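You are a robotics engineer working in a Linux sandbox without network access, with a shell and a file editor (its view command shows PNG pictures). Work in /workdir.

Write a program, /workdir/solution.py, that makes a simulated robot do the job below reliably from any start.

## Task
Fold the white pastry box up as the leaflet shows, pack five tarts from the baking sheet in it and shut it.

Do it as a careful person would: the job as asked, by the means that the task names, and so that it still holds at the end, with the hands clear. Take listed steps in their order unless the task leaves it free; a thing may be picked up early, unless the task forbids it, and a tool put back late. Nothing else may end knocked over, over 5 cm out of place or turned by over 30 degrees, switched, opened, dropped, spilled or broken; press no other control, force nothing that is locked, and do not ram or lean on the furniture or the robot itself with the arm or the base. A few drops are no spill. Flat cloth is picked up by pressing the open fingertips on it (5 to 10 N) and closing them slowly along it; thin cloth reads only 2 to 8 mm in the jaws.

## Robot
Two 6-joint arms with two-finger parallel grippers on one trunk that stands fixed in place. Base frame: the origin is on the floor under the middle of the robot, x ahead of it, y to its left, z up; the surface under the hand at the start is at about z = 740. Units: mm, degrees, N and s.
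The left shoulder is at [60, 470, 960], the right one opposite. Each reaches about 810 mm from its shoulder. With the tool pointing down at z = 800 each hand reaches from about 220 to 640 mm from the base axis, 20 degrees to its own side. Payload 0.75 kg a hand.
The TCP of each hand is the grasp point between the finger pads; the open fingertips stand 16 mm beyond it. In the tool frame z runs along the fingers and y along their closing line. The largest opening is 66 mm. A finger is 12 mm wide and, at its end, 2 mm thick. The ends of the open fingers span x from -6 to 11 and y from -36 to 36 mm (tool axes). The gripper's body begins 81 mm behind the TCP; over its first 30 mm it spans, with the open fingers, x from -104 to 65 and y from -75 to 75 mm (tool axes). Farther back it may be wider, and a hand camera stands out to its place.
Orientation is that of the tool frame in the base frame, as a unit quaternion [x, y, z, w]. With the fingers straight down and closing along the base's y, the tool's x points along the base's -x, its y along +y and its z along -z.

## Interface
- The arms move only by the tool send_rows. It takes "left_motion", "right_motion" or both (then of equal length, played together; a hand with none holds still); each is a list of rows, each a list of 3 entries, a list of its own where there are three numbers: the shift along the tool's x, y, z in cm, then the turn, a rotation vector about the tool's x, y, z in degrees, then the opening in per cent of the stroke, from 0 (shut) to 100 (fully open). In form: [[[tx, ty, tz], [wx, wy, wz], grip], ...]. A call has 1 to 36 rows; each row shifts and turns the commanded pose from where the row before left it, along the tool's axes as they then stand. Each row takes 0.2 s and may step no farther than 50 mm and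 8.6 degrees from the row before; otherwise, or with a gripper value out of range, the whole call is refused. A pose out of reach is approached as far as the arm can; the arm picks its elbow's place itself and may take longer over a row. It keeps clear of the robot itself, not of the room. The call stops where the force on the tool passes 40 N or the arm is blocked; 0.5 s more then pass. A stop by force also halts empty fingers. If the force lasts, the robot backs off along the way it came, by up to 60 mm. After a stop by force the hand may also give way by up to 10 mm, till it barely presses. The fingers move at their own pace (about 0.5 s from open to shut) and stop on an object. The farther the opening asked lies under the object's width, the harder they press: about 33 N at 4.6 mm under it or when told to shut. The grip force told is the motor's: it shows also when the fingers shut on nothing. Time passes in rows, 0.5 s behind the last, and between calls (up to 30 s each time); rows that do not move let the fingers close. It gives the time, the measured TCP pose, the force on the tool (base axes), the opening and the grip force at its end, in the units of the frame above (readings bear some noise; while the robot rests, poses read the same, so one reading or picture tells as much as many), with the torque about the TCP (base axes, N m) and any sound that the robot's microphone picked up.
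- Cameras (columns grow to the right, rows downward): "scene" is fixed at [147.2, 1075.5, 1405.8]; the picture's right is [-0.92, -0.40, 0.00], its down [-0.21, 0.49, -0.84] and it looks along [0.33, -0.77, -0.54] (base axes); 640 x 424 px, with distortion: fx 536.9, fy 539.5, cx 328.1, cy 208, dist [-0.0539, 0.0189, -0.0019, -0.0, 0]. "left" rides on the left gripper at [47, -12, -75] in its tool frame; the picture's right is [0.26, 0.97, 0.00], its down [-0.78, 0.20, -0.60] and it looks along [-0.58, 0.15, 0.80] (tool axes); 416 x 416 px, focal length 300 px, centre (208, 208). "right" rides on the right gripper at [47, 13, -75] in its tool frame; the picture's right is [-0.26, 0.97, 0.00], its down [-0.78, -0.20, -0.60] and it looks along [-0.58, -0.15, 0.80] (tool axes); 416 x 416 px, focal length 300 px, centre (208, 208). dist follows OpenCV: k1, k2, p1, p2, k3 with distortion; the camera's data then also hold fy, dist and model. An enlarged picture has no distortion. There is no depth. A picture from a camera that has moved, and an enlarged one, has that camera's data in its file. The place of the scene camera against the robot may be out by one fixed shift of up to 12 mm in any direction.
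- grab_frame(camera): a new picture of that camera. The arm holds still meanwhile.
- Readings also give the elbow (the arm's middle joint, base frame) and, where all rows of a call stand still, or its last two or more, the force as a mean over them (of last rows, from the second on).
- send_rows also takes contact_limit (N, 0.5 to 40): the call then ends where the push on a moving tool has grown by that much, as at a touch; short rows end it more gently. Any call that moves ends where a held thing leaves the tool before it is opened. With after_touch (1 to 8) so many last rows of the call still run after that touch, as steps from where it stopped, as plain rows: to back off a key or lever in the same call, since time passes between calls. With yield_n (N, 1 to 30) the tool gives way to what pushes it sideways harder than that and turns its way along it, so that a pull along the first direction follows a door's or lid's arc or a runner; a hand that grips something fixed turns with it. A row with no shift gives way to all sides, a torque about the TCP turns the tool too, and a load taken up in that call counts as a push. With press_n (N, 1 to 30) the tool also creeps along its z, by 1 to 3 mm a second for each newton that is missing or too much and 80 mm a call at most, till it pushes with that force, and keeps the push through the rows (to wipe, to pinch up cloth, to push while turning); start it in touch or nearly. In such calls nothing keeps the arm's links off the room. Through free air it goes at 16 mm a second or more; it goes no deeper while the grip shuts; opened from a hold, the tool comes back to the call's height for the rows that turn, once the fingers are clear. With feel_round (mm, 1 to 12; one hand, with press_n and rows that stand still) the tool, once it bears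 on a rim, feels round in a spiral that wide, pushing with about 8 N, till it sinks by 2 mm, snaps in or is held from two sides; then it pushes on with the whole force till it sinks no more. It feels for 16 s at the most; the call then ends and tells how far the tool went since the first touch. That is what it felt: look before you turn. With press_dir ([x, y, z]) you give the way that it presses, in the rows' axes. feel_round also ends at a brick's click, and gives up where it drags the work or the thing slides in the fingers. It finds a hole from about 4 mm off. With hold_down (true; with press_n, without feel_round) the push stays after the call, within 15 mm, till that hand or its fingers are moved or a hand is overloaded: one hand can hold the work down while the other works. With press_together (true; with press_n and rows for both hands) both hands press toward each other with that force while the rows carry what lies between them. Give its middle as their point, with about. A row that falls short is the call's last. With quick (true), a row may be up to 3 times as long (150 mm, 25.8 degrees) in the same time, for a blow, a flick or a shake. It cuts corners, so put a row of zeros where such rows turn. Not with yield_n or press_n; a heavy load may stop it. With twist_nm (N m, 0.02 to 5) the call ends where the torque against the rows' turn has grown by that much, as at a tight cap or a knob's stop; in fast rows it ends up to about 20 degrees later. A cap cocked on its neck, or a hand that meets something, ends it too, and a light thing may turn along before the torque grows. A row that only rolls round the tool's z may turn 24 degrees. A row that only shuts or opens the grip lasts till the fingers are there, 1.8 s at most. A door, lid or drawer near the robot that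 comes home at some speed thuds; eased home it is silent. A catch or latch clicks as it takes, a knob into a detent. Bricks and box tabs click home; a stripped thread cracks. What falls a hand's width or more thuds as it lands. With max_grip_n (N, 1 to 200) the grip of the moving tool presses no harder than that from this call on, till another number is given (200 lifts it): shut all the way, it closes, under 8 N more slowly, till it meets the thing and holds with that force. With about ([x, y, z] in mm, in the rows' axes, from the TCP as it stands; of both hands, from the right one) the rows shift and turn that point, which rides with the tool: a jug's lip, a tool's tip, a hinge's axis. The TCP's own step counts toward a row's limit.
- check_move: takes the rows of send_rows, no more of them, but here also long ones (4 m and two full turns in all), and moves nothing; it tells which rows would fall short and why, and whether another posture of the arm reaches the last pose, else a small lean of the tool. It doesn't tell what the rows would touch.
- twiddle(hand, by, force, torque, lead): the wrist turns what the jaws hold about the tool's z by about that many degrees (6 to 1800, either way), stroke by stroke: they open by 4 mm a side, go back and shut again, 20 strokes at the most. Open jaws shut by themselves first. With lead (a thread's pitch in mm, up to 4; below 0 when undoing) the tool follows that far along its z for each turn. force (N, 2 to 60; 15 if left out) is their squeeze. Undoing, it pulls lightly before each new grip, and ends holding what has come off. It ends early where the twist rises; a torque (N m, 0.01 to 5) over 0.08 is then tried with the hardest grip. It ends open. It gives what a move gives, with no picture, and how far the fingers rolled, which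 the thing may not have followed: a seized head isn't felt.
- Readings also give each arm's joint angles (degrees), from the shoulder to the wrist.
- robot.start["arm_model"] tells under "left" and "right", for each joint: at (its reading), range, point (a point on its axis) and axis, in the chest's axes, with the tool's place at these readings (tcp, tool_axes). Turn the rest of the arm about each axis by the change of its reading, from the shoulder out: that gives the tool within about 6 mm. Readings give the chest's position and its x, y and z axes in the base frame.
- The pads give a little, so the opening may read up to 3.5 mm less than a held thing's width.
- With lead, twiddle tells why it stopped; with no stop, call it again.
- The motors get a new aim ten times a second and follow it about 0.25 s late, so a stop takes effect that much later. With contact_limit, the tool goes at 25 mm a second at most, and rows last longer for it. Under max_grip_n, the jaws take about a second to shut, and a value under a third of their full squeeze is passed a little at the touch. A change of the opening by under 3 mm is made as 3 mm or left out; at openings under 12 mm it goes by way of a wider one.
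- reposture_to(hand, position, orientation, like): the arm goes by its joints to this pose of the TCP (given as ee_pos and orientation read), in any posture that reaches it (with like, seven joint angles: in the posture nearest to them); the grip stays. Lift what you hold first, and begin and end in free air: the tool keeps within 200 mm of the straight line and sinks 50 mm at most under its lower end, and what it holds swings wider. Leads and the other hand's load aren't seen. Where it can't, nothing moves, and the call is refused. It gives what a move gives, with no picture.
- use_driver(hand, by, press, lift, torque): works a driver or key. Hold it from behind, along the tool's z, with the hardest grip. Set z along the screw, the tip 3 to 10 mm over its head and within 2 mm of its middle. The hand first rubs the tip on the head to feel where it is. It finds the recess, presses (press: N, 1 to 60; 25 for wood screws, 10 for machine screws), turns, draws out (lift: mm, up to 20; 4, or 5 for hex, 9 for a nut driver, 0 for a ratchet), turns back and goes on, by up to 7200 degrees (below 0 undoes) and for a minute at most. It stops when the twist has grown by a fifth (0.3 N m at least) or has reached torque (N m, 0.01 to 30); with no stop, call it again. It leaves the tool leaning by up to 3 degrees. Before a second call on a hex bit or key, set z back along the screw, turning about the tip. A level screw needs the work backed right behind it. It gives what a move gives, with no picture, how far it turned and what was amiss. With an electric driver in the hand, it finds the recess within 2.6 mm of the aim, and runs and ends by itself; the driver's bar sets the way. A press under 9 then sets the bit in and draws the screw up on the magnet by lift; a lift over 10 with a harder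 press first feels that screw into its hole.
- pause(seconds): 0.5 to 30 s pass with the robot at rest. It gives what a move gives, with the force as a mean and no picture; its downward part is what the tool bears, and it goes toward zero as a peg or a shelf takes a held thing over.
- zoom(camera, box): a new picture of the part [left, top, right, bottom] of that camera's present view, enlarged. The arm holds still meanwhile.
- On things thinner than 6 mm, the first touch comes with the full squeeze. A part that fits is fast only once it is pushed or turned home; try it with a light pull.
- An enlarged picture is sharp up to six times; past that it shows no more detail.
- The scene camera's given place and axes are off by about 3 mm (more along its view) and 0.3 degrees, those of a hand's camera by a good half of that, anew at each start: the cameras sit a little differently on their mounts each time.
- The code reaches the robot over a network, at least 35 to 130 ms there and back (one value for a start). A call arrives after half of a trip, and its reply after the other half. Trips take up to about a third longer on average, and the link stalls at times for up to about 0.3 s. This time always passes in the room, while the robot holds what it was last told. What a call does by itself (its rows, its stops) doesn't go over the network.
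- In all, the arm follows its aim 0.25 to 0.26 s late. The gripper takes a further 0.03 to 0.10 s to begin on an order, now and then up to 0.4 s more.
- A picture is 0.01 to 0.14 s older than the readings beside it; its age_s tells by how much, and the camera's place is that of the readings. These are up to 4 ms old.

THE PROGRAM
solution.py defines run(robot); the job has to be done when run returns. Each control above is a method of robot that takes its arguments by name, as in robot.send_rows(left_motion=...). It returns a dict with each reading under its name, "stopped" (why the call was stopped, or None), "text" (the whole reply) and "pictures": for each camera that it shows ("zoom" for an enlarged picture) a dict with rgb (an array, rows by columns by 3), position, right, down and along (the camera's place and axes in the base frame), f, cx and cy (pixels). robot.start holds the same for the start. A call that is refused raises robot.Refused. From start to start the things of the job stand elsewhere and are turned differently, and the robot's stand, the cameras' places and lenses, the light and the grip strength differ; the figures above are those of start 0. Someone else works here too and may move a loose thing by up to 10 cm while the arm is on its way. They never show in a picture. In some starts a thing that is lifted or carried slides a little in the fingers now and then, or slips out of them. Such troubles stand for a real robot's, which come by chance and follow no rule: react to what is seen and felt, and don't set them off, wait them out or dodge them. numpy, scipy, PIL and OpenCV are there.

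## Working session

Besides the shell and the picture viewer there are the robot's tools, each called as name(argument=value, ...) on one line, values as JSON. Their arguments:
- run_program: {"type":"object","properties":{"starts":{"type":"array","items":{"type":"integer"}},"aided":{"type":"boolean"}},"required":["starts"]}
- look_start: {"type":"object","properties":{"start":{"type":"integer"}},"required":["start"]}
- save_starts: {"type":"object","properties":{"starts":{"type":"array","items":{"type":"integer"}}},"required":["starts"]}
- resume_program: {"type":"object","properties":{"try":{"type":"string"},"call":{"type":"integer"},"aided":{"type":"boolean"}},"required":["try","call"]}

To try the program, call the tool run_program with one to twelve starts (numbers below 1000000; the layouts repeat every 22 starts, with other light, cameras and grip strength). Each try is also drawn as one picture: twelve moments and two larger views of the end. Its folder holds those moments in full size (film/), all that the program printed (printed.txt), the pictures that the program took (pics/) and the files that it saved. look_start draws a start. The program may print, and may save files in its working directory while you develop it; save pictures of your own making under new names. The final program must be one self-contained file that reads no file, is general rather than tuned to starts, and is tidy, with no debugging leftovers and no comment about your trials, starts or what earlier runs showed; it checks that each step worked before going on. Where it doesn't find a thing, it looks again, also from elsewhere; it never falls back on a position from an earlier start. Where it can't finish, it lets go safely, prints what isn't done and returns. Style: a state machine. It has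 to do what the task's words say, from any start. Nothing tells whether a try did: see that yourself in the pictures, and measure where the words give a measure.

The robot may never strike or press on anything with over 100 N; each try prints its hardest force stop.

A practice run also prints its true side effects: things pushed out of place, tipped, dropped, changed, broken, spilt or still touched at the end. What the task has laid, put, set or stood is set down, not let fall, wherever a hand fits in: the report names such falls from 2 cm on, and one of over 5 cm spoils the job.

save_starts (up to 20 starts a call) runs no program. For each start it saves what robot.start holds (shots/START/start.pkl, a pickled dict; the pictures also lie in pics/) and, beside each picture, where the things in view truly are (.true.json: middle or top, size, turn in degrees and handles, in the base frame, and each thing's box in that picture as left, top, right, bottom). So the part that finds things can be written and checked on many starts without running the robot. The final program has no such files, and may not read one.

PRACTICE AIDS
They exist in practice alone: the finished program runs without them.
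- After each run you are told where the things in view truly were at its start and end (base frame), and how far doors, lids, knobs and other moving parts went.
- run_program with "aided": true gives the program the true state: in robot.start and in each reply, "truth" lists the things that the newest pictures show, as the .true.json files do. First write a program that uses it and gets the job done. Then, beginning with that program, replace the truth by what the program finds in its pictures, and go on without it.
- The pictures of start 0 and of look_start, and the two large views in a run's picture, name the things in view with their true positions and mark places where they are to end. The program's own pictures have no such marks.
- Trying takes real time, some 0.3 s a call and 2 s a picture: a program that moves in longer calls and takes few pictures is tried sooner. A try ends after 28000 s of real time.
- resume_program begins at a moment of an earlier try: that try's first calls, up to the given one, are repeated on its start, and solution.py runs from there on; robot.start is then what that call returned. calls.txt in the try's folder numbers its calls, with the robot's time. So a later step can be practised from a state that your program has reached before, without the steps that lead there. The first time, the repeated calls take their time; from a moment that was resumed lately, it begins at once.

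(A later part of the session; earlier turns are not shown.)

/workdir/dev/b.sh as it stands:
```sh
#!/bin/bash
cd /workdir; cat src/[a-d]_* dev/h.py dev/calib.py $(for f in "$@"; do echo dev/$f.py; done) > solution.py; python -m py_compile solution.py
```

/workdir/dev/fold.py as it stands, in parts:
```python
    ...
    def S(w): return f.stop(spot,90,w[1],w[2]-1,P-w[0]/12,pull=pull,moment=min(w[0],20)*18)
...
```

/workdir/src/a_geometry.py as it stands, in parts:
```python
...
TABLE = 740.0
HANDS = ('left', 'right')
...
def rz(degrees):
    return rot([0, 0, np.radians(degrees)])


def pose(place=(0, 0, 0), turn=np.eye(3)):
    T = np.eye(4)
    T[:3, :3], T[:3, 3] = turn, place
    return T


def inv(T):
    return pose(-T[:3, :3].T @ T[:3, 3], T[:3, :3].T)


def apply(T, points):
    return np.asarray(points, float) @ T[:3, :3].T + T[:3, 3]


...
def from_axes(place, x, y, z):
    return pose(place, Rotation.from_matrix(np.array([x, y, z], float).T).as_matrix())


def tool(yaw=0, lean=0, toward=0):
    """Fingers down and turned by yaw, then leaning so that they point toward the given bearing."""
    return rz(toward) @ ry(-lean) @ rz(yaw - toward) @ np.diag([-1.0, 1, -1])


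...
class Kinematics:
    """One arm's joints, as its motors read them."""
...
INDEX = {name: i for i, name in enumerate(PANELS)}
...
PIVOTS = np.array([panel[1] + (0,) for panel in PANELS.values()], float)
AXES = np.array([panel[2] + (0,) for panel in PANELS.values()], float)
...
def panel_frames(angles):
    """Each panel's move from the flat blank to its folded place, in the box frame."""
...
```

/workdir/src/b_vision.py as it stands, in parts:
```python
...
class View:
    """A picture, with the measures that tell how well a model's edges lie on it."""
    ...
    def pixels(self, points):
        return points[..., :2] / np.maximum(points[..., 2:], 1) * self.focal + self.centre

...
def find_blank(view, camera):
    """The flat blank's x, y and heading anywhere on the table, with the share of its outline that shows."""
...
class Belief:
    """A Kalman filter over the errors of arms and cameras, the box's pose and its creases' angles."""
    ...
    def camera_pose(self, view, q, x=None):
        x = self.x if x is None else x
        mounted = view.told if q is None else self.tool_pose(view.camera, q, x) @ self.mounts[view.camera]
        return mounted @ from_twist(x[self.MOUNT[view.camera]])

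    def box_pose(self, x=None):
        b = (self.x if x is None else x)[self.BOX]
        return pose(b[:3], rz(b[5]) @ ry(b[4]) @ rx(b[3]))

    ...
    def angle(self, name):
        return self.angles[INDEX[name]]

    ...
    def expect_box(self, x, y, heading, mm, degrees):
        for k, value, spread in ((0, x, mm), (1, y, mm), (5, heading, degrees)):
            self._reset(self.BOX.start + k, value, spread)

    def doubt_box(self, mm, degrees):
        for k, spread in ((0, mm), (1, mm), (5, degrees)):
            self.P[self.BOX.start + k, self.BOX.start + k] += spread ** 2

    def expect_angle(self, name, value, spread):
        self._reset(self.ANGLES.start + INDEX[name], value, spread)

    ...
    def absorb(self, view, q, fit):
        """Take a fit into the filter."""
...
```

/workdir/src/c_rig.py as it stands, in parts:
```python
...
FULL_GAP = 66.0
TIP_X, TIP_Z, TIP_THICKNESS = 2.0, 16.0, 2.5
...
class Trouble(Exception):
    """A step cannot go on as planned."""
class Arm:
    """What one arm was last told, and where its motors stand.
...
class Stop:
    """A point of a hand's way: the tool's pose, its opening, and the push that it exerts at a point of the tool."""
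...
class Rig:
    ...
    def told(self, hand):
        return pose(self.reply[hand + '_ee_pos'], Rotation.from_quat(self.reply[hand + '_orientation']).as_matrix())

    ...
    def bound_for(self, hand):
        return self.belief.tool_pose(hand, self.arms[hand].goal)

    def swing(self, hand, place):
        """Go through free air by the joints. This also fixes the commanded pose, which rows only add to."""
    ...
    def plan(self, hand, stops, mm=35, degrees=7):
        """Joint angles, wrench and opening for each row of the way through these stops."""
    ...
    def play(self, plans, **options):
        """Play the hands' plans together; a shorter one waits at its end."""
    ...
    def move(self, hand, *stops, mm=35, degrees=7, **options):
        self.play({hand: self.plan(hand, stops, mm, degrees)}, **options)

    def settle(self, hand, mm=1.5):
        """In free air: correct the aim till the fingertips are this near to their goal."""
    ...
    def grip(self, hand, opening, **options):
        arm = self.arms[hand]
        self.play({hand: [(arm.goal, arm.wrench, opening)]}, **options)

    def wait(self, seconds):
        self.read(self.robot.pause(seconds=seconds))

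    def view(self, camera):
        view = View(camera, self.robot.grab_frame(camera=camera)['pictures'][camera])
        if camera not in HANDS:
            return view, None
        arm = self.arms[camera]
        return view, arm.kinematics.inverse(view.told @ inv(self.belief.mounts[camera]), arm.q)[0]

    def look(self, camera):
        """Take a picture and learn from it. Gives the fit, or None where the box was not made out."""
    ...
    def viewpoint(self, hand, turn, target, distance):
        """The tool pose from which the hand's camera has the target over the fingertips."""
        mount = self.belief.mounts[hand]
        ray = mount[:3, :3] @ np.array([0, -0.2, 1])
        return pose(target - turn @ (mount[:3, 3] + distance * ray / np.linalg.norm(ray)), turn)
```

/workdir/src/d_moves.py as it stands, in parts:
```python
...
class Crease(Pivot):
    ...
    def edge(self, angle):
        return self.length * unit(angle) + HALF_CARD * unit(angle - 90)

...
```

View /workdir/dev/v.png

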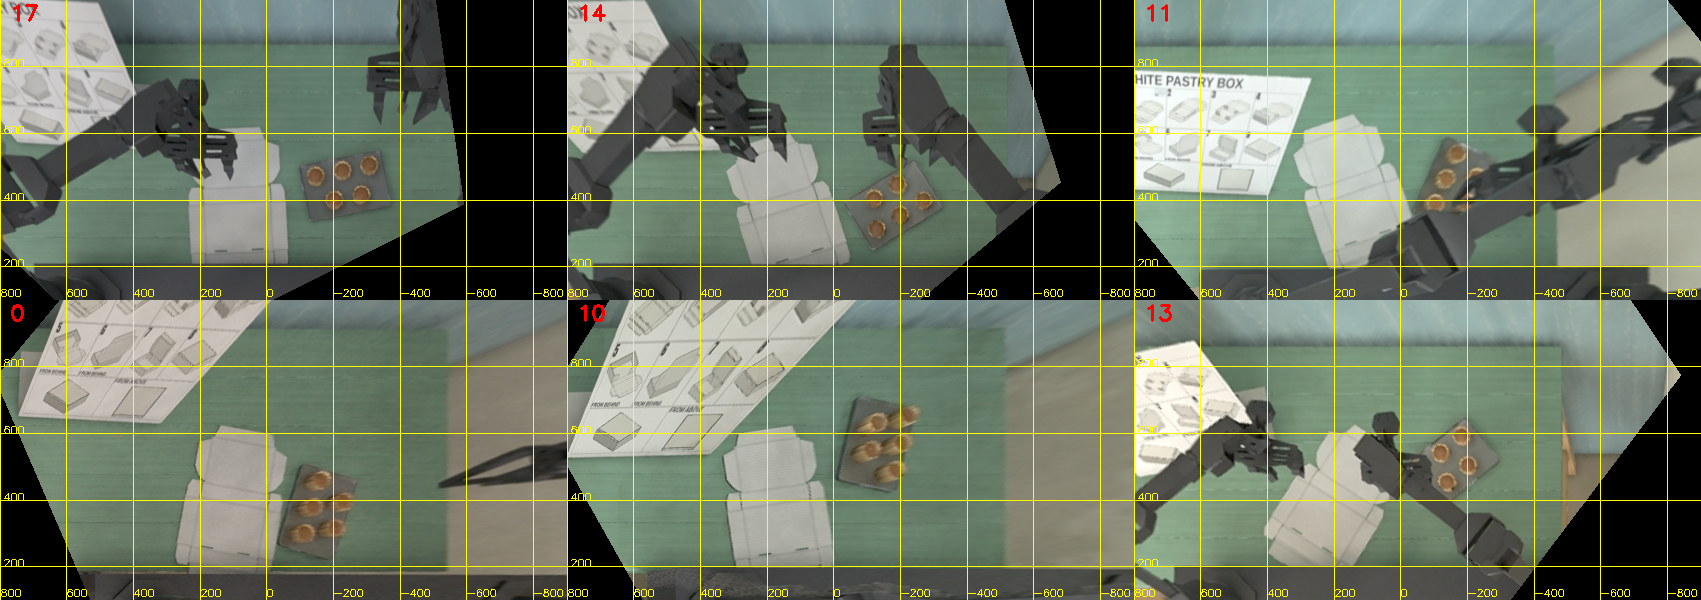

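```bash
cd /workdir
mv src/d_moves.py dev/old_moves.py
cat > src/d_hands.py <<'E'


# ---------------------------------------------------------------- what the hands can do

SIGN = {'left': 1, 'right': -1}
OTHER = {'left': 'right', 'right': 'left'}
FINGER = (FULL_GAP + TIP_THICKNESS) / 2


def unit(degrees):
    return np.array([np.cos(np.radians(degrees)), np.sin(np.radians(degrees))])


def bearing(vector):
    return np.degrees(np.arctan2(vector[1], vector[0]))


def wrapped(degrees):
    return (degrees + 180) % 360 - 180


def touch(frame, point, turn, push=(0, 0, 0), opening=None, offset=0.0):
    """A stop with the fingertips, or the one at this offset along the closing line, on a point of the frame."""
    tip = np.array([TIP_X, offset, TIP_Z])
    return Stop(frame @ pose(point - turn @ tip, turn), opening, frame[:3, :3] @ push, tip)


def crease_frame(box, name, along=0.0):
    """A frame on a crease of the floor: x runs along the crease, y outward and z up."""
    axis = AXES[INDEX[name]]
    return box @ from_axes(PIVOTS[INDEX[name]] + along * np.abs(axis), axis, np.cross((0, 0, 1), axis), (0, 0, 1))


def polar(angle, radial, tangential=0.0):
    """In a crease's frame: so far along a panel that stands at this angle, and so far toward its inner face."""
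    return np.r_[0, radial * unit(angle) + tangential * unit(angle + 90)]


class Hands(Rig):
    """Moves of both hands at the box."""
    HOLD = 22

    def __init__(self, robot):
        super().__init__(robot)
        self.holding = None

    @property
    def box(self):
        return self.belief.box_pose()

    def lookout(self, hand, target=(0, 0, 0), distance=340):
        return self.viewpoint(hand, tool(-55 * SIGN[hand]), apply(self.box, target), distance)

    def rise(self, mm=90):
        """Both hands stop pushing and come straight up to this height over the table."""
        self.holding, plans = None, {}
        for hand in HANDS:
            place = self.bound_for(hand)
            plans[hand] = self.plan(hand, [pose((0, 0, max(0, TABLE + mm - place[2, 3]))) @ place])
        self.play(plans)

    def stand_back(self, target=(0, 0, 0), distance=340):
        self.rise()
        self.play({hand: self.plan(hand, [self.lookout(hand, target, distance)], 42, 7.5) for hand in HANDS})

    def inspect(self, target=(0, 0, 0), distance=340):
        """Stand back and look with both hands, widening the search till the box is made out."""
        self.stand_back(target, distance)
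        for mm, degrees in ((5, 3), (15, 8)):
            self.belief.doubt_box(mm, degrees)
            if any([self.look(hand) for hand in HANDS]):
                return
        raise Trouble('the box is not in sight')

    def hold(self, hand, spot, lean=35, yaw=0):
        """Pin the floor to the table with the shut fingers."""
        box, turn = self.box, tool(yaw, lean, -75 * SIGN[hand])
        self.move(hand, *[touch(box, (*spot, w), turn, opening=0) for w in (80, 12)], max_grip_n=200)
        self.settle(hand)
        self.move(hand, touch(box, (*spot, 3), turn), touch(box, (*spot, 3), turn, (0, 0, -self.HOLD)), mm=5)
        self.holding = hand

    def work(self, hand, stops, mm=5, **options):
        """Move one hand through these stops while the holding hand leans against its push."""
        plans = {hand: self.plan(hand, stops, mm)}
        if self.holding:
            arm, place = self.arms[self.holding], self.bound_for(self.holding)
            plans[self.holding] = [(arm.goal, Stop(place, push=np.r_[-0.6 * wrench[:2], -self.HOLD]).wrench, 0)
                                   for _, wrench, _ in plans[hand]]
        self.play(plans, **options)

    def drag(self, hand, spot, goal, press=10):
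        """Press the open fingertips on the floor panel and slide the box to the goal pose."""
        box, turn = self.box, tool(0, 10, 0)
        way = apply(goal, (*spot, 0)) - apply(box, (*spot, 0))
        push = 0.3 * press * way / np.linalg.norm(way) - (0, 0, press)
        down = [touch(box, (*spot, w), turn, opening=FULL_GAP) for w in (80, 12, 2.5)]
        self.move(hand, *down[:2], max_grip_n=200)
        self.move(hand, down[2], touch(box, (*spot, 2.5), turn, (0, 0, -press)), mm=5)
        self.move(hand, *[touch(frame, (*spot, 2.5), turn, frame[:3, :3].T @ push) for frame in (box, goal)],
                  touch(goal, (*spot, 2.5), turn, (0, 0, -press)), touch(goal, (*spot, 12), turn), mm=10, degrees=2)
        self.belief.expect_box(*goal[:2, 3], bearing(goal[:2, 0]), 6, 4)

    def poke(self, hand, frame, turn, finger, length, push, lift, end):
        """Lift a flat panel by the friction of one fingertip on its edge."""
        def at(point, force=(0, 0, 0)):
            return touch(frame, np.array(point, float), turn, force, FULL_GAP, finger * FINGER)
        self.move(hand, at((0, length + 12, 70)), at((0, length + 12, 10)), max_grip_n=200)
        self.settle(hand)
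        self.work(hand, [at((0, length + 12, -1)), at((0, length + 12, -1), (0, 0, -3)),
                         at((0, length, -1), (0, -4, -3)), at((0, length, -1), (0, -push, -2))], 3)
        self.work(hand, [at(polar(a, length, -1), polar(a, -push, lift * min(1, a / 15)))
                         for a in np.arange(2, end + 1, 4)], 4)
        self.work(hand, [at(polar(end, length)), at(polar(end, length + 14)), at(polar(end / 2, length + 18))], 10)

    def raise_side(self, hand, along=-10):
        sign, name = SIGN[hand], 'sideL' if hand == 'left' else 'sideR'
        frame, turn = crease_frame(self.box, name, along), tool(90 - 90 * sign, 50, -90)

        def at(point, force=(0, 0, 0)):
            return touch(frame, np.array(point, float), turn, force, FULL_GAP, sign * FINGER)
        self.hold(OTHER[hand], (along, -10 * sign))
        if self.belief.angle(name) < 15:
            self.poke(hand, frame, turn, sign, 45, 15, 6, 55)
        else:
            self.move(hand, at((0, 62, 70)), max_grip_n=200)
        self.probe('poked')
        self.work(hand, [at((0, 60, 4)), at((0, 40, 4))], 10)
        self.work(hand, [at(polar(a, 32, -4), polar(a, 0, min(7, a / 8))) for a in range(30, 143, 7)])
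        self.wait(6)
        self.probe('over')
        self.work(hand, [at(polar(a, 32, -4)) for a in range(128, 60, -10)] + [at((0, 35, 45)), at((0, 35, 80))], 10)
        self.belief.expect_angle(name, 70, 20)

    def turn_ear(self, hand, end):
        sign, letter = SIGN[hand], 'L' if hand == 'left' else 'R'
        name, box = 'ear' + ('B' if end > 0 else 'F') + letter, self.box
        side = panel_frames(self.belief.angles)[INDEX['side' + letter]]
        turn = tool(0, 15, -65 * sign)

        def at(angle, force=0.0, up=0.0, off=11.0):
            def spoke(radial, tangential):
                out, inward = radial * unit(angle) + tangential * unit(angle + 90)
                return side[:3, :3] @ (end * out, 0, inward)
            return touch(box, apply(side, (71 * end, 123 * sign, 0)) + spoke(33, -off) + (0, 0, up), turn,
                         spoke(0, force), 0)
        start = self.belief.angle(name)
        self.move(hand, at(start, up=70, off=22), at(start, off=22))
        self.work(hand, [at(a, 2.5) for a in np.linspace(start, 152, 16)], 6)
        self.wait(4)
        self.probe(name)
        self.work(hand, [at(130), at(105), at(80), at(75, up=70)], 12)
        self.belief.expect_angle(name, 80, 20)
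E
cat > dev/h.py <<'E'

# ---- dev harness
import pickle, time, os, glob, traceback
np.set_printoptions(precision=1,suppress=True,linewidth=220)
def log(*a):
    with open('log.txt','a') as f: print(*a,file=f)
class Counted:
    def __init__(s,r): s.r=r; s.n=0; s.start=r.start; s.Refused=r.Refused; s.truth=[]; s.known={}
    def __getattr__(s,k):
        def f(**kw):
            out=getattr(s.r,k)(**kw); s.n+=1
            if out.get('pictures') and 'truth' in out:
                s.truth=out['truth']; s.known.update({t['name']:t for t in s.truth})
            snd=[l for l in out.get('text','').split('\n') if not l.startswith(('left_','right_','clock','chest','taken','stops so far')) and 'allow a turn' not in l]
            if snd and k not in('zoom','grab_frame'): log('   >>',s.n,str(snd)[:230])
            return out
        return f
TN={'sideL':'left side','sideR':'right side','earFL':'left front ear','earFR':'right front ear','earBL':'left back ear','earBR':'right back ear','front':'front wall','top':'wall top','inner':'inner wall','back':'back wall','lid':'lid','flap':'lid flap','wingL':'left lid wing','wingR':'right lid wing'}
def tang(g,n): return g.robot.known.get('white pastry box '+TN[n],{}).get('now',0)
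def tbox(g):
    t=g.robot.known.get('white pastry box'); return f"[{t['centre'][0]:.0f},{t['centre'][1]:.0f},{t['yaw']+90:.0f}"+(f",tilt{t['tilt']}]" if t['tilt'] else ']') if t else '[?]'
def tstr(g,names=TN): return tbox(g)+' '+' '.join(f'{n}={tang(g,n):.0f}' for n in names if abs(tang(g,n))>1.5)
def bstr(g):
    b=g.belief
    return f"box{b.x[b.BOX][[0,1,5]].round()}{tbox(g)} "+' '.join(f'{n}={tang(g,n):.0f}'+(f'(seen {b.angle(n):.0f})' if abs(b.angle(n)-tang(g,n))>3 else '') for n in TN if max(abs(b.angle(n)),abs(tang(g,n)))>2.5)
_measure=Belief.measure; NPIC=[0]
def measure(s,view,q):
    f=_measure(s,view,q); NPIC[0]+=1
    im=cv2.resize(view.rgb,None,fx=1.5,fy=1.5)
    if f:
        for p,ok in zip(f.pixels,f.matched): cv2.circle(im,tuple(int(v) for v in (p+.5)*1.5),1,(0,0,255) if ok else (255,0,0),-1)
    cv2.imwrite(f'fit{NPIC[0]:03d}_{view.camera}.jpg',im[...,::-1])
    return f
Belief.measure=measure
def mark(g,name):
    b=g.belief; r=g.robot
    pickle.dump(dict(n=r.n,known=r.known,x=b.x,P=b.P,mounts=b.mounts,kin={h:k.__dict__ for h,k in b.arms.items()},arms={h:{k:v for k,v in a.__dict__.items() if k!='kinematics'} for h,a in g.arms.items()},extra={k:v for k,v in g.__dict__.items() if k not in('robot','belief','arms','reply')}),open(f'mark_{name}.pkl','wb'))
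    log(f'MARK {name} call {r.n} t={g.reply["clock"]:.0f}',bstr(g))
def restore(robot,run,name,cls=None):
    d=pickle.load(open(glob.glob(f'/workdir/runs/{run}*/mark_{name}.pkl')[0],'rb')); cls=cls or Hands
    g=cls.__new__(cls); g.robot=Counted(robot); g.robot.n=d['n']; g.robot.known=d.get('known',{}); g.reply=robot.start; b=g.belief=Belief.__new__(Belief)
    b.x,b.P,b.mounts,b.arms=d['x'],d['P'],d['mounts'],{}; g.arms={}
    for h in HANDS:
        k=b.arms[h]=Kinematics.__new__(Kinematics); k.__dict__=d['kin'][h]; g.arms[h]=Arm(k); g.arms[h].__dict__.update(d['arms'][h])
    g.__dict__.update(d['extra'])
    return g
def which(robot,runs,name):
    """the mark among these runs whose hands stand where this resumed try begins"""
    best=(1e9,None)
    for f in sum([glob.glob(f'/workdir/runs/{r}*/mark_{name}.pkl') for r in runs.split()],[]):
        d=pickle.load(open(f,'rb')); best=min(best,(sum(np.abs(np.degrees(d['arms'][h]['q'])-np.array(robot.start[h+'_joint angles'])[Kinematics.JOINTS]).sum() for h in HANDS),f.split('/')[-2]))
    log('from',best[1],name,round(best[0],1)); return best[1]
def shot(g,tag,pt=(0,0,20),w=90):
    v=g.view('scene')[0]
    c=v.pixels(apply(inv(g.belief.camera_pose(v,None))@g.belief.box_pose(),pt)); c=np.clip(c,(w,w*.66),(640-w,424-w*.66))
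    p=g.robot.zoom(camera='scene',box=[int(c[0]-w),int(c[1]-w*.66),int(c[0]+w),int(c[1]+w*.66)])['pictures']['zoom']
    im=(255*(p['rgb']/255)**.7).astype(np.uint8); NPIC[0]+=1; cv2.putText(im,f'{NPIC[0]} {tag}',(5,20),0,.6,(255,255,0),2)
    cv2.imwrite(f'snap{NPIC[0]:03d}.jpg',im[...,::-1])
LAST={}; SHOT=[True]
def probe(g,tag,**k):
    if SHOT[0]: shot(g,tag,**k)
    else: g.view('scene')
    Bi=inv(g.box); o=[]
    for h in HANDS:
        a=g.arms[h]
        if g.at(h)[2,3]<860 or np.abs(a.wrench).max()>0: o.append(f"{h[0]}:lag{apply(Bi@g.bound_for(h),(2,0,16))-apply(Bi@g.at(h),(2,0,16))} F{np.array(g.reply[h+'_wrist_force']).round()} g{a.gap:.0f}")
    ch=[n for n in TN if abs(tang(g,n)-LAST.get(n,0))>2.5]; LAST.update({n:tang(g,n) for n in ch})
    log(f'  {NPIC[0]}',tag,tbox(g),*[f'{n}={tang(g,n):.0f}' for n in ch],*o)
Hands.probe=probe
def step(g,name,f,*a,look=True,**k):
    try: f(*a,**k)
    except Trouble as e: log('TROUBLE',e); g.probe('trouble')
    if look: g.inspect(); mark(g,name)
def guarded(f):
    def run(robot):
        try: f(robot)
        except Exception: log(traceback.format_exc()[-700:])
    return run
def keep(g,hand,name):
    v,q=g.view(hand); pickle.dump(dict(pic=dict(rgb=v.rgb,position=v.told[:3,3],right=v.told[:3,0],down=v.told[:3,1],along=v.told[:3,2],f=v.focal[0],cx=208,cy=208),camera=g.belief.camera_pose(v,q),truth=g.robot.truth,gap=g.arms[hand].gap,hand=hand),open(f'keep_{name}.pkl','wb'))
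E
cat > dev/calib.py <<'E'
PARK={'left':pose([300,400,980],tool(-20)),'right':pose([330,-250,980],tool(20))}
def calib(g):
    b=g.belief; v=View('scene',g.robot.start['pictures']['scene']); p,sc=find_blank(v,v.told)
    b.expect_box(*p,8,3); b.absorb(v,None,b.measure(v,None))
    g.swing('right',PARK['right']); g.swing('left',g.viewpoint('left',tool(-20),apply(b.box_pose(),(0,0,0)),300))
    for h,views in (('left',[(-20,0,0,(0,0),300),(20,20,180,(-40,40),220),(-60,10,-60,(120,-40),230),(-100,15,-100,(0,-60),230),(30,20,-90,(-20,-20),250),(0,0,0,(0,-60),170)]),
                    ('right',[(75,25,70,(0,-40),380),(30,30,70,(60,-80),260),(120,25,70,(-30,-60),280),(75,15,70,(-30,-110),260)])):
        for yaw,lean,tw,t,d in views:
            T=g.viewpoint(h,tool(yaw,lean,tw),apply(b.box_pose(),(*t,0)),d)
            try: g.move(h,T,mm=42,degrees=7.5)
            except Trouble as e: log(e); continue
            f=g.look(h)
            if not f: log(h,'no fit')
        g.move(h,PARK[h])
def park(g):
    g.move('right',g.viewpoint('right',tool(45,-15,45),np.array([440,-130,745.]),370)); keep(g,'right','over')
    t=g.robot.known['baking sheet']; S=pose((*t['centre'][:2],740),rz(t['yaw'])); tarts=np.array([x['centre'] for x in g.robot.truth if x['name']=='tart'])
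    g.move('right',g.viewpoint('right',tool(45,-10,45),S[:3,3],300)); keep(g,'right','sheet')
    corners=apply(S,[(a*85,b*125,0) for a in (1,-1) for b in (1,-1)]); shift=np.array([400-S[0,3],min(0,-215-corners[:,1].max()),0])
    best=(-1e9,)
    for n,(a,b) in ((0,(83,0)),(0,(83,39)),(0,(83,-39)),(180,(-83,0)),(180,(-83,39)),(180,(-83,-39)),(90,(0,123)),(-90,(0,-123))):
        inner=apply(S,np.r_[np.array([a,b])-12*unit(n),0]); room=np.linalg.norm(tarts[:,:2]-inner[:2],axis=1).min()
        best=max(best,(min(room,48)*10-apply(S,(a,b,0))[1],n,a,b))
    _,n,a,b=best; yaw=(n+t['yaw']+90-30+90)%180-90+30; turn=tool(yaw); p=apply(S,(a,b,5)); W=np.eye(4); log('sheet',t['centre'],t['yaw'],'grip',a,b,'yaw',yaw,'shift',shift)
    g.move('right',touch(W,p+(0,0,70),turn,opening=26),touch(W,p+(0,0,15),turn),max_grip_n=200); g.settle('right')
    g.move('right',touch(W,p,turn),touch(W,p,turn,(0,0,-4)),mm=4); g.grip('right',0); g.grip('right',0); g.probe('rim',pt=apply(inv(g.box),p))
    g.move('right',touch(W,p,turn),touch(W,p+shift,turn),mm=12); g.probe('parked',pt=apply(inv(g.box),p+shift)); g.grip('right',20)
    g.move('right',touch(W,p+shift+(0,0,80),turn),g.viewpoint('right',tool(10,-10,10),S[:3,3]+shift,300)); keep(g,'right','parked'); t=g.robot.known['baking sheet']; log('sheet',t['centre'],t['yaw'])
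    g.move('right',PARK['right'])
E
cat > dev/e14.py <<'E'
@guarded
def run(robot):
    g=Hands(Counted(robot)); calib(g); park(g); mark(g,'parked')
    for i in range(3):
        B=g.box
        if np.linalg.norm(B[:2,3]-(375,40))<15 and abs(bearing(B[:2,0]))<4: break
        step(g,'drag',g.drag,'left',(10,20),pose((375,40,741.5)))
    for h in HANDS:
        for yaw,lean,tw,t,d in ((0,35,-80,(0,60),200),(-20,10,-60,(-40,0),200),(-90,20,-60,(60,20),220)):
            s=SIGN[h]; g.move(h,g.viewpoint(h,tool(yaw*s,lean,tw*s),apply(g.box,(t[0],t[1]*s,0)),d)); g.look(h)
        g.move(h,g.lookout(h))
    mark(g,'cal')
    for h in HANDS: step(g,'side'+h,g.raise_side,h)
    for h in HANDS:
        def ears():
            g.hold(OTHER[h],(0,-35*SIGN[h]))
            for e in (-1,1): g.turn_ear(h,e)
        step(g,'ears'+h,ears)
E
dev/b.sh e14
```

```text
(no output)
```

run_program(starts=[7,15,11], aided=true)

```text
start 7: the program ran to its end; ended at 77 s after 52 calls; force stops 1, the hardest at 40 N; side effects: tart sheet was pushed out of place; picture: runs/030_start7/film.png
truly, at the start (base frame, mm): white pastry box middle [323.0, 147.0, 741.0], turned -58.0 degrees; tart middle [347.0, -352.0, 753.0], turned 5.0 degrees; white pastry box inside top [324.0, 148.0, 743.0], turned -58.0 degrees; tart middle [423.0, -305.0, 753.0], turned 45.0 degrees; tart middle [332.0, -193.0, 753.0], turned 165.0 degrees; tart middle [415.0, -226.0, 753.0], turned 125.0 degrees; tart middle [339.0, -273.0, 753.0], turned 85.0 degrees; baking sheet middle [379.0, -269.0, 744.0], turned 5.0 degrees; white pastry box right front ear middle [304.0, -9.0, 741.0], turned to -0.0 degrees (shut 90.0, open 0.0); white pastry box front wall middle [241.0, 95.0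, 741.0], turned to -0.0 degrees (shut 90.0, open 0.0); white pastry box wall top middle [219.0, 81.0, 741.0], turned to -0.0 degrees (shut 90.0, open 0.0); white pastry box right side middle [388.0, 44.0, 741.0], turned to 0.0 degrees (shut 90.0, open 0.0); white pastry box inner wall middle [198.0, 68.0, 741.0], turned to 0.0 degrees (shut 90.0, open 0.0); white pastry box right back ear middle [469.0, 96.0, 741.0], turned to 0.0 degrees (shut 90.0, open 0.0); white pastry box left front ear middle [174.0, 197.0, 741.0], turned to -0.0 degrees (shut 90.0, open 0.0); white pastry box back wall middle [405.0, 199.0, 741.0], turned to -0.0 degrees (shut 90.0, open 0.0)
truly, at the end (base frame, mm): white pastry box middle [388.0, 43.0, 741.0], turned -73.0 degrees; tart middle [365.0, -431.0, 753.0], turned 6.0 degrees; white pastry box inside top [389.0, 43.0, 743.0], turned -73.0 degrees; tart middle [440.0, -383.0, 753.0], turned 47.0 degrees; tart middle [348.0, -272.0, 753.0], turned 166.0 degrees; tart middle [432.0, -303.0, 753.0], turned 126.0 degrees; tart middle [356.0, -352.0, 753.0], turned 86.0 degrees; white pastry box left front ear middle [256.0, 129.0, 742.0], turned to 0.0 degrees (shut 90.0, open 0.0); white pastry box front wall middle [295.0, 14.0, 742.0], turned to 0.1 degrees (shut 90.0, open 0.0); white pastry box left side middle [351.0, 159.0, 742.0], turned to 0.5 degrees (shut 90.0, open 0.0); white pastry box wall top middle [270.0, 6.0, 742.0], turned to -0.0 degrees (shut 90.0, open 0.0); white pastry box inner wall middle [246.0, -1.0, 742.0], turned to -0.0 degrees (shut 90.0, open 0.0); white pastry box right front ear middle [329.0, -103.0, 742.0], turned to -0.0 degrees (shut 90.0, open 0.0); white pastry box right side middle [424.0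, -73.0, 742.0], turned to 0.4 degrees (shut 90.0, open 0.0); white pastry box left back ear middle [443.0, 187.0, 742.0], turned to 0.6 degrees (shut 90.0, open 0.0); white pastry box back wall middle [480.0, 72.0, 741.0], turned to -0.0 degrees (shut 90.0, open 0.0)
truly, parts that move: white pastry box right front ear turns from 90 (shut) to 0 (open) degrees: -0 at the start, -0 to -0 on the way, -0 at the end; white pastry box front wall turns from 90 (shut) to 0 (open) degrees: -0 at the start, -0 to 0.1 on the way, 0.1 at the end; white pastry box wall top turns from 90 (shut) to 0 (open) degrees: -0 at the start, -0 to -0 on the way, -0 at the end; white pastry box right side turns from 90 (shut) to 0 (open) degrees: 0 at the start, 0 to 0.4 on the way, 0.4 at the end; white pastry box inner wall turns from 90 (shut) to 0 (open) degrees: 0 at the start, 0 to 0 on the way, -0 at the end; white pastry box right back ear turns from 90 (shut) to 0 (open) degrees: 0 at the start, 0 to 0.4 on the way, 0.4 at the end; white pastry box left front ear turns from 90 (shut) to 0 (open) degrees: -0 at the start, -0 to -0 on the way, 0 at the end; white pastry box back wall turns from 90 (shut) to 0 (open) degrees: -0 at the start, -0 to -0 on the way, -0 at the end

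start 15: the program ran to its end; ended at 79 s after 53 calls; force stops 0; side effects: tart sheet was pushed out of place; picture: runs/030_start15/film.png
truly, at the start (base frame, mm): white pastry box middle [338.0, 277.0, 741.0], turned -87.0 degrees; tart middle [497.0, -5.0, 753.0], turned 136.0 degrees; white pastry box inside top [339.0, 277.0, 743.0], turned -87.0 degrees; tart middle [357.0, -37.0, 753.0], turned -104.0 degrees; tart middle [387.0, -121.0, 753.0], turned -64.0 degrees; tart middle [412.0, 21.0, 753.0], turned 176.0 degrees; tart middle [442.0, -63.0, 753.0], turned -144.0 degrees; baking sheet middle [413.0, -35.0, 744.0], turned 136.0 degrees; white pastry box right side middle [345.0, 156.0, 741.0], turned to 0.0 degrees (shut 90.0, open 0.0); white pastry box back wall middle [434.0, 283.0, 741.0], turned to -0.0 degrees (shut 90.0, open 0.0); white pastry box front wall middle [241.0, 272.0, 741.0], turned to -0.0 degrees (shut 90.0, open 0.0); white pastry box right back ear middle [441.0, 162.0, 741.0], turned to 0.0 degrees (shut 90.0, open 0.0); white pastry box right front ear middle [246.0, 150.0, 741.0], turned to -0.0 degrees (shut 90.0, open 0.0); white pastry box wall top middle [215.0, 270.0, 741.0], turned to -0.0 degrees (shut 90.0, open 0.0); white pastry box inner wall middle [190.0, 269.0, 741.0], turned to 0.0 degrees (shut 90.0, open 0.0); white pastry box left side middle [330.0, 399.0, 741.0], turned to 0.0 degrees (shut 90.0, open 0.0)
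truly, at the end (base frame, mm): white pastry box middle [382.0, 55.0, 741.0], turned -81.0 degrees; tart middle [481.0, -330.0, 753.0], turned 137.0 degrees; white pastry box inside top [383.0, 55.0, 743.0], turned -81.0 degrees; tart middle [341.0, -365.0, 753.0], turned -102.0 degrees; tart middle [371.0, -451.0, 753.0], turned -62.0 degrees; tart middle [397.0, -304.0, 753.0], turned 177.0 degrees; tart middle [429.0, -388.0, 753.0], turned -142.0 degrees; white pastry box front wall middle [286.0, 41.0, 742.0], turned to 0.1 degrees (shut 90.0, open 0.0); white pastry box wall top middle [260.0, 37.0, 742.0], turned to 0.0 degrees (shut 90.0, open 0.0); white pastry box left front ear middle [265.0, 160.0, 742.0], turned to 0.0 degrees (shut 90.0, open 0.0); white pastry box inner wall middle [235.0, 33.0, 742.0], turned to 0.0 degrees (shut 90.0, open 0.0); white pastry box left side middle [364.0, 175.0, 742.0], turned to 0.3 degrees (shut 90.0, open 0.0); white pastry box right front ear middle [302.0, -80.0, 742.0], turned to 0.1 degrees (shut 90.0, open 0.0); white pastry box right side middle [400.0, -65.0, 742.0], turned to 0.6 degrees (shut 90.0, open 0.0); white pastry box back wall middle [477.0, 69.0, 742.0], turned to 0.0 degrees (shut 90.0, open 0.0); white pastry box left back ear middle [459.0, 189.0, 742.0], turned to 0.3 degrees (shut 90.0, open 0.0)
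truly, parts that move: white pastry box right side turns from 90 (shut) to 0 (open) degrees: 0 at the start, 0 to 0.6 on the way, 0.6 at the end; white pastry box back wall turns from 90 (shut) to 0 (open) degrees: -0 at the start, -0 to -0 on the way, 0 at the end; white pastry box front wall turns from 90 (shut) to 0 (open) degrees: -0 at the start, -0 to 0.1 on the way, 0.1 at the end; white pastry box right back ear turns from 90 (shut) to 0 (open) degrees: 0 at the start, 0 to 0.4 on the way, 0.4 at the end; white pastry box right front ear turns from 90 (shut) to 0 (open) degrees: -0 at the start, -0 to 0.1 on the way, 0.1 at the end; white pastry box wall top turns from 90 (shut) to 0 (open) degrees: -0 at the start, -0 to -0 on the way, 0 at the end; white pastry box inner wall turns from 90 (shut) to 0 (open) degrees: 0 at the start, 0 to 0 on the way, 0 at the end; white pastry box left side turns from 90 (shut) to 0 (open) degrees: 0 at the start, 0 to 0.3 on the way, 0.3 at the end

start 11: the program ran to its end; ended at 75 s after 56 calls; force stops 1, the hardest at 40 N; side effects: tart sheet was pushed out of place; picture: runs/030_start11/film.png
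truly, at the start (base frame, mm): white pastry box middle [347.0, 117.0, 741.0], turned -72.0 degrees; tart middle [454.0, -216.0, 753.0], turned 5.0 degrees; white pastry box inside top [349.0, 118.0, 743.0], turned -72.0 degrees; tart middle [381.0, -183.0, 753.0], turned -75.0 degrees; tart middle [523.0, -160.0, 753.0], turned 45.0 degrees; tart middle [451.0, -126.0, 753.0], turned -35.0 degrees; tart middle [378.0, -93.0, 753.0], turned -115.0 degrees; baking sheet middle [434.0, -163.0, 744.0], turned -115.0 degrees; white pastry box front wall middle [255.0, 87.0, 741.0], turned to -0.0 degrees (shut 90.0, open 0.0); white pastry box wall top middle [231.0, 79.0, 741.0], turned to -0.0 degrees (shut 90.0, open 0.0); white pastry box inner wall middle [207.0, 71.0, 741.0], turned to 0.0 degrees (shut 90.0, open 0.0); white pastry box right front ear middle [291.0, -29.0, 741.0], turned to -0.0 degrees (shut 90.0, open 0.0); white pastry box right side middle [385.0, 2.0, 741.0], turned to 0.0 degrees (shut 90.0, open 0.0); white pastry box left front ear middle [215.0, 201.0, 741.0], turned to -0.0 degrees (shut 90.0, open 0.0); white pastry box left side middle [309.0, 233.0, 741.0], turned to 0.0 degrees (shut 90.0, open 0.0); white pastry box back wall middle [439.0, 147.0, 741.0], turned to -0.0 degrees (shut 90.0, open 0.0)
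truly, at the end (base frame, mm): white pastry box middle [387.0, 44.0, 741.0], turned -77.0 degrees; tart middle [419.0, -399.0, 753.0], turned 5.0 degrees; white pastry box inside top [389.0, 44.0, 743.0], turned -77.0 degrees; tart middle [347.0, -364.0, 753.0], turned -76.0 degrees; tart middle [489.0, -343.0, 753.0], turned 45.0 degrees; tart middle [417.0, -308.0, 753.0], turned -35.0 degrees; tart middle [344.0, -276.0, 753.0], turned -115.0 degrees; white pastry box left front ear middle [263.0, 140.0, 742.0], turned to 0.0 degrees (shut 90.0, open 0.0); white pastry box left side middle [360.0, 162.0, 742.0], turned to 0.3 degrees (shut 90.0, open 0.0); white pastry box front wall middle [293.0, 22.0, 742.0], turned to 0.1 degrees (shut 90.0, open 0.0); white pastry box wall top middle [268.0, 16.0, 742.0], turned to 0.0 degrees (shut 90.0, open 0.0); white pastry box right front ear middle [318.0, -97.0, 742.0], turned to 0.1 degrees (shut 90.0, open 0.0); white pastry box inner wall middle [243.0, 10.0, 742.0], turned to 0.0 degrees (shut 90.0, open 0.0); white pastry box left back ear middle [454.0, 184.0, 742.0], turned to 0.3 degrees (shut 90.0, open 0.0); white pastry box right side middle [415.0, -75.0, 742.0], turned to 0.6 degrees (shut 90.0, open 0.0); white pastry box back wall middle [482.0, 65.0, 742.0], turned to 0.0 degrees (shut 90.0, open 0.0)
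truly, parts that move: white pastry box front wall turns from 90 (shut) to 0 (open) degrees: -0 at the start, -0 to 0.1 on the way, 0.1 at the end; white pastry box wall top turns from 90 (shut) to 0 (open) degrees: -0 at the start, -0 to -0 on the way, 0 at the end; white pastry box inner wall turns from 90 (shut) to 0 (open) degrees: 0 at the start, 0 to 0 on the way, 0 at the end; white pastry box right front ear turns from 90 (shut) to 0 (open) degrees: -0 at the start, -0 to 0.1 on the way, 0.1 at the end; white pastry box right side turns from 90 (shut) to 0 (open) degrees: 0 at the start, 0 to 0.6 on the way, 0.6 at the end; white pastry box left front ear turns from 90 (shut) to 0 (open) degrees: -0 at the start, -0 to -0 on the way, 0 at the end; white pastry box left side turns from 90 (shut) to 0 (open) degrees: 0 at the start, 0 to 0.3 on the way, 0.3 at the end; white pastry box back wall turns from 90 (shut) to 0 (open) degrees: -0 at the start, -0 to -0 on the way, 0 at the end
```

```bash
cd /workdir; for d in runs/030*/; do echo $d; cut -c1-260 $d/log.txt; done
```

```text
runs/030_start11/
sheet [434.0, -163.0, 744.0] -115.0 grip 83 0 yaw -25.0 shift [ -34.  -181.9    0. ]
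  12 rim [347,117,18] r:lag[ 2.3 -0.6  2.5] F[-3. -2.  7.] g3
  13 parked [347,117,18] r:lag[ 1.7 -1.7  1.7] F[ 8.  2. -9.] g3
sheet [400.0, -344.0, 744.0] -115.0
MARK parked call 44 t=55 box[344. 118.  19.][347,117,18] 
   >> 49 ['right hand out of reach, approached as far as the arm can: row 6 (row 6: the arm would meet the other arm; short by 9.0 mm and 1.0 degrees)']
MARK drag call 51 t=66 box[383.  44.  13.][387,44,13] 
   >> 52 ['left hand out of reach, approached as far as the arm can: row 1 (row 1: the arm would meet the other arm; short by 27.0 mm and 6.0 degrees)']
   >> 54 ['left hand out of reach, approached as far as the arm can: row 12 (row 12: the arm would meet the other arm; short by 4.0 mm and 0.0 degrees)']
   >> 55 ['left hand out of reach, approached as far as the arm can: row 1 (row 1: the arm would meet the other arm; short by 30.0 mm and 0.0 degrees)']
   >> 56 ['stopped in row 6 (left hand): the force on the tool passed its limit at 40 N (the readings are from after the stop) (hand on the other arm); the commanded pose is now the measured one']
"solution.py", line 719, in inspect
    self.stand_back(target, distance)
    ~~~~~~~~~~~~~~~^^^^^^^^^^^^^^^^^^
  File "solution.py", line 715, in stand_back
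    self.play({hand: self.plan(hand, [self.lookout(hand, target, distance)], 42, 7.5) for hand in HANDS})
    ~~~~~~~~~^^^^^^^^^^^^^^^^^^^^^^^^^^^^^^^^^^^^^^^^^^^^^^^^^^^^^^^^^^^^^^^^^^^^^^^^^^^^^^^^^^^^^^^^^^^^
  File "solution.py", line 608, in play
    raise Trouble(f"a move was stopped: {self.reply['stopped']}")
<run_path>.Trouble: a move was stopped: stopped in row 6 (left hand): the force on the tool passed its limit at 40 N (the readings are from after the stop) (hand on the other arm); the commanded pose is now the measured one

runs/030_start15/
sheet [413.0, -35.0, 744.0] 136.0 grip 0 123 yaw -44.0 shift [ -13. -329.    0.]
  12 rim [338,277,3] r:lag[-0.2  0.9  1.2] F[1. 1. 8.] g2
  13 parked [338,277,3] r:lag[-1.7 -0.1  1.4] F[  6.   2. -10.] g2
sheet [398.0, -362.0, 744.0] 138.0
MARK parked call 41 t=57 box[339. 275.   4.][338,277,3] 
   >> 46 ['left hand out of reach, approached as far as the arm can: row 8 (row 8: the arm would meet the other arm; short by 18.0 mm and 6.0 degrees)']
MARK drag call 48 t=70 box[383.  51.   9.][382,55,9] 
   >> 49 ['left hand out of reach, approached as far as the arm can: row 2 (row 2: the arm would meet the other arm; short by 6.0 mm and 2.0 degrees)', 'the left wrist leant on something, up to 19 N']
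   >> 51 ['left hand out of reach, approached as far as the arm can: row 12 (row 12: the arm would meet the other arm; short by 4.0 mm and 0.0 degrees)']
   >> 52 ['left hand out of reach, approached as far as the arm can: row 1 (row 1: the arm would meet the other arm; short by 20.0 mm and 0.0 degrees)', 'the left wrist leant on something, up to 5 N']
   >> 53 ['the left wrist leant on something, up to 4 N', 'stopped in row 2 (left hand): the arm was blocked (hand on the other arm); the commanded pose is now the measured one']
f look: g.inspect(); mark(g,name)
             ~~~~~~~~~^^
  File "solution.py", line 719, in inspect
    self.stand_back(target, distance)
    ~~~~~~~~~~~~~~~^^^^^^^^^^^^^^^^^^
  File "solution.py", line 715, in stand_back
    self.play({hand: self.plan(hand, [self.lookout(hand, target, distance)], 42, 7.5) for hand in HANDS})
    ~~~~~~~~~^^^^^^^^^^^^^^^^^^^^^^^^^^^^^^^^^^^^^^^^^^^^^^^^^^^^^^^^^^^^^^^^^^^^^^^^^^^^^^^^^^^^^^^^^^^^
  File "solution.py", line 608, in play
    raise Trouble(f"a move was stopped: {self.reply['stopped']}")
<run_path>.Trouble: a move was stopped: stopped in row 2 (left hand): the arm was blocked (hand on the other arm); the commanded pose is now the measured one

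runs/030_start7/
sheet [379.0, -269.0, 744.0] 5.0 grip 0 -123 yaw 5.0 shift [ 21.  -77.9   0. ]
  12 rim [323,147,32] r:lag[-0.7  0.5  0.7] F[2. 0. 8.] g3
  13 parked [323,147,32] r:lag[-0.4 -3.8  0.7] F[-8.  2.  5.] g3
sheet [397.0, -344.0, 744.0] 6.0
MARK parked call 41 t=55 box[321. 150.  32.][323,147,32] 
   >> 46 ['right hand out of reach, approached as far as the arm can: row 6 (row 6: the arm would meet the other arm; short by 11.0 mm and 2.0 degrees)']
MARK drag call 48 t=68 box[384.  45.  17.][388,43,17] 
   >> 49 ['left hand out of reach, approached as far as the arm can: row 1 (row 1: the arm would meet the other arm; short by 26.0 mm and 6.0 degrees)']
   >> 52 ['stopped in row 2 (left hand): the force on the tool passed its limit at 40 N (the readings are from after the stop) (hand on the other arm); the commanded pose is now the measured one']
ion.py", line 877, in step
    if look: g.inspect(); mark(g,name)
             ~~~~~~~~~^^
  File "solution.py", line 719, in inspect
    self.stand_back(target, distance)
    ~~~~~~~~~~~~~~~^^^^^^^^^^^^^^^^^^
  File "solution.py", line 714, in stand_back
    self.rise()
    ~~~~~~~~~^^
  File "solution.py", line 711, in rise
    self.play(plans)
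    ~~~~~~~~~^^^^^^^
  File "solution.py", line 608, in play
    raise Trouble(f"a move was stopped: {self.reply['stopped']}")
<run_path>.Trouble: a move was stopped: stopped in row 2 (left hand): the force on the tool passed its limit at 40 N (the readings are from after the stop) (hand on the other arm); the commanded pose is now the measured one
```

```bash
cd /workdir; ls runs/030_start11/film runs/030_start11 | tr '\n' ' '; python - <<'E'
import cv2,numpy as np,glob
a=[cv2.imread(f) for f in sorted(glob.glob('runs/030_start15/snap*.jpg'))[:1]+sorted(glob.glob('runs/030_start7/snap*.jpg'))[:1]]
fs=sorted(glob.glob('runs/030_start15/film/*'))
b=[cv2.imread(f) for f in fs[-2:]]
print([x.shape for x in a+b])
cv2.imwrite('dev/v.png',np.vstack([np.hstack([cv2.resize(x,(640,424)) for x in a]),np.hstack([(255*(cv2.resize(x,(640,424))/255)**.7).astype(np.uint8) for x in b])]))
E
```

```text
runs/030_start11: calls.txt film film.png fit001_scene.jpg fit002_left.jpg fit003_left.jpg fit004_left.jpg fit005_left.jpg fit006_left.jpg fit007_left.jpg fit008_right.jpg fit009_right.jpg fit010_right.jpg fit011_right.jpg fit014_left.jpg fit015_right.jpg keep_over.pkl keep_parked.pkl keep_sheet.pkl log.txt mark_drag.pkl mark_parked.pkl pics printed.txt snap012.jpg snap013.jpg solution.py  runs/030_start11/film: 00_0s.png 01_7s.png 02_18s.png 03_24s.png 04_29s.png 05_40s.png 06_46s.png 07_50s.png 08_58s.png 09_63s.png 10_75s.png 11_75s.png [(422, 640, 3), (422, 640, 3), (400, 640, 3), (400, 640, 3)]
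```

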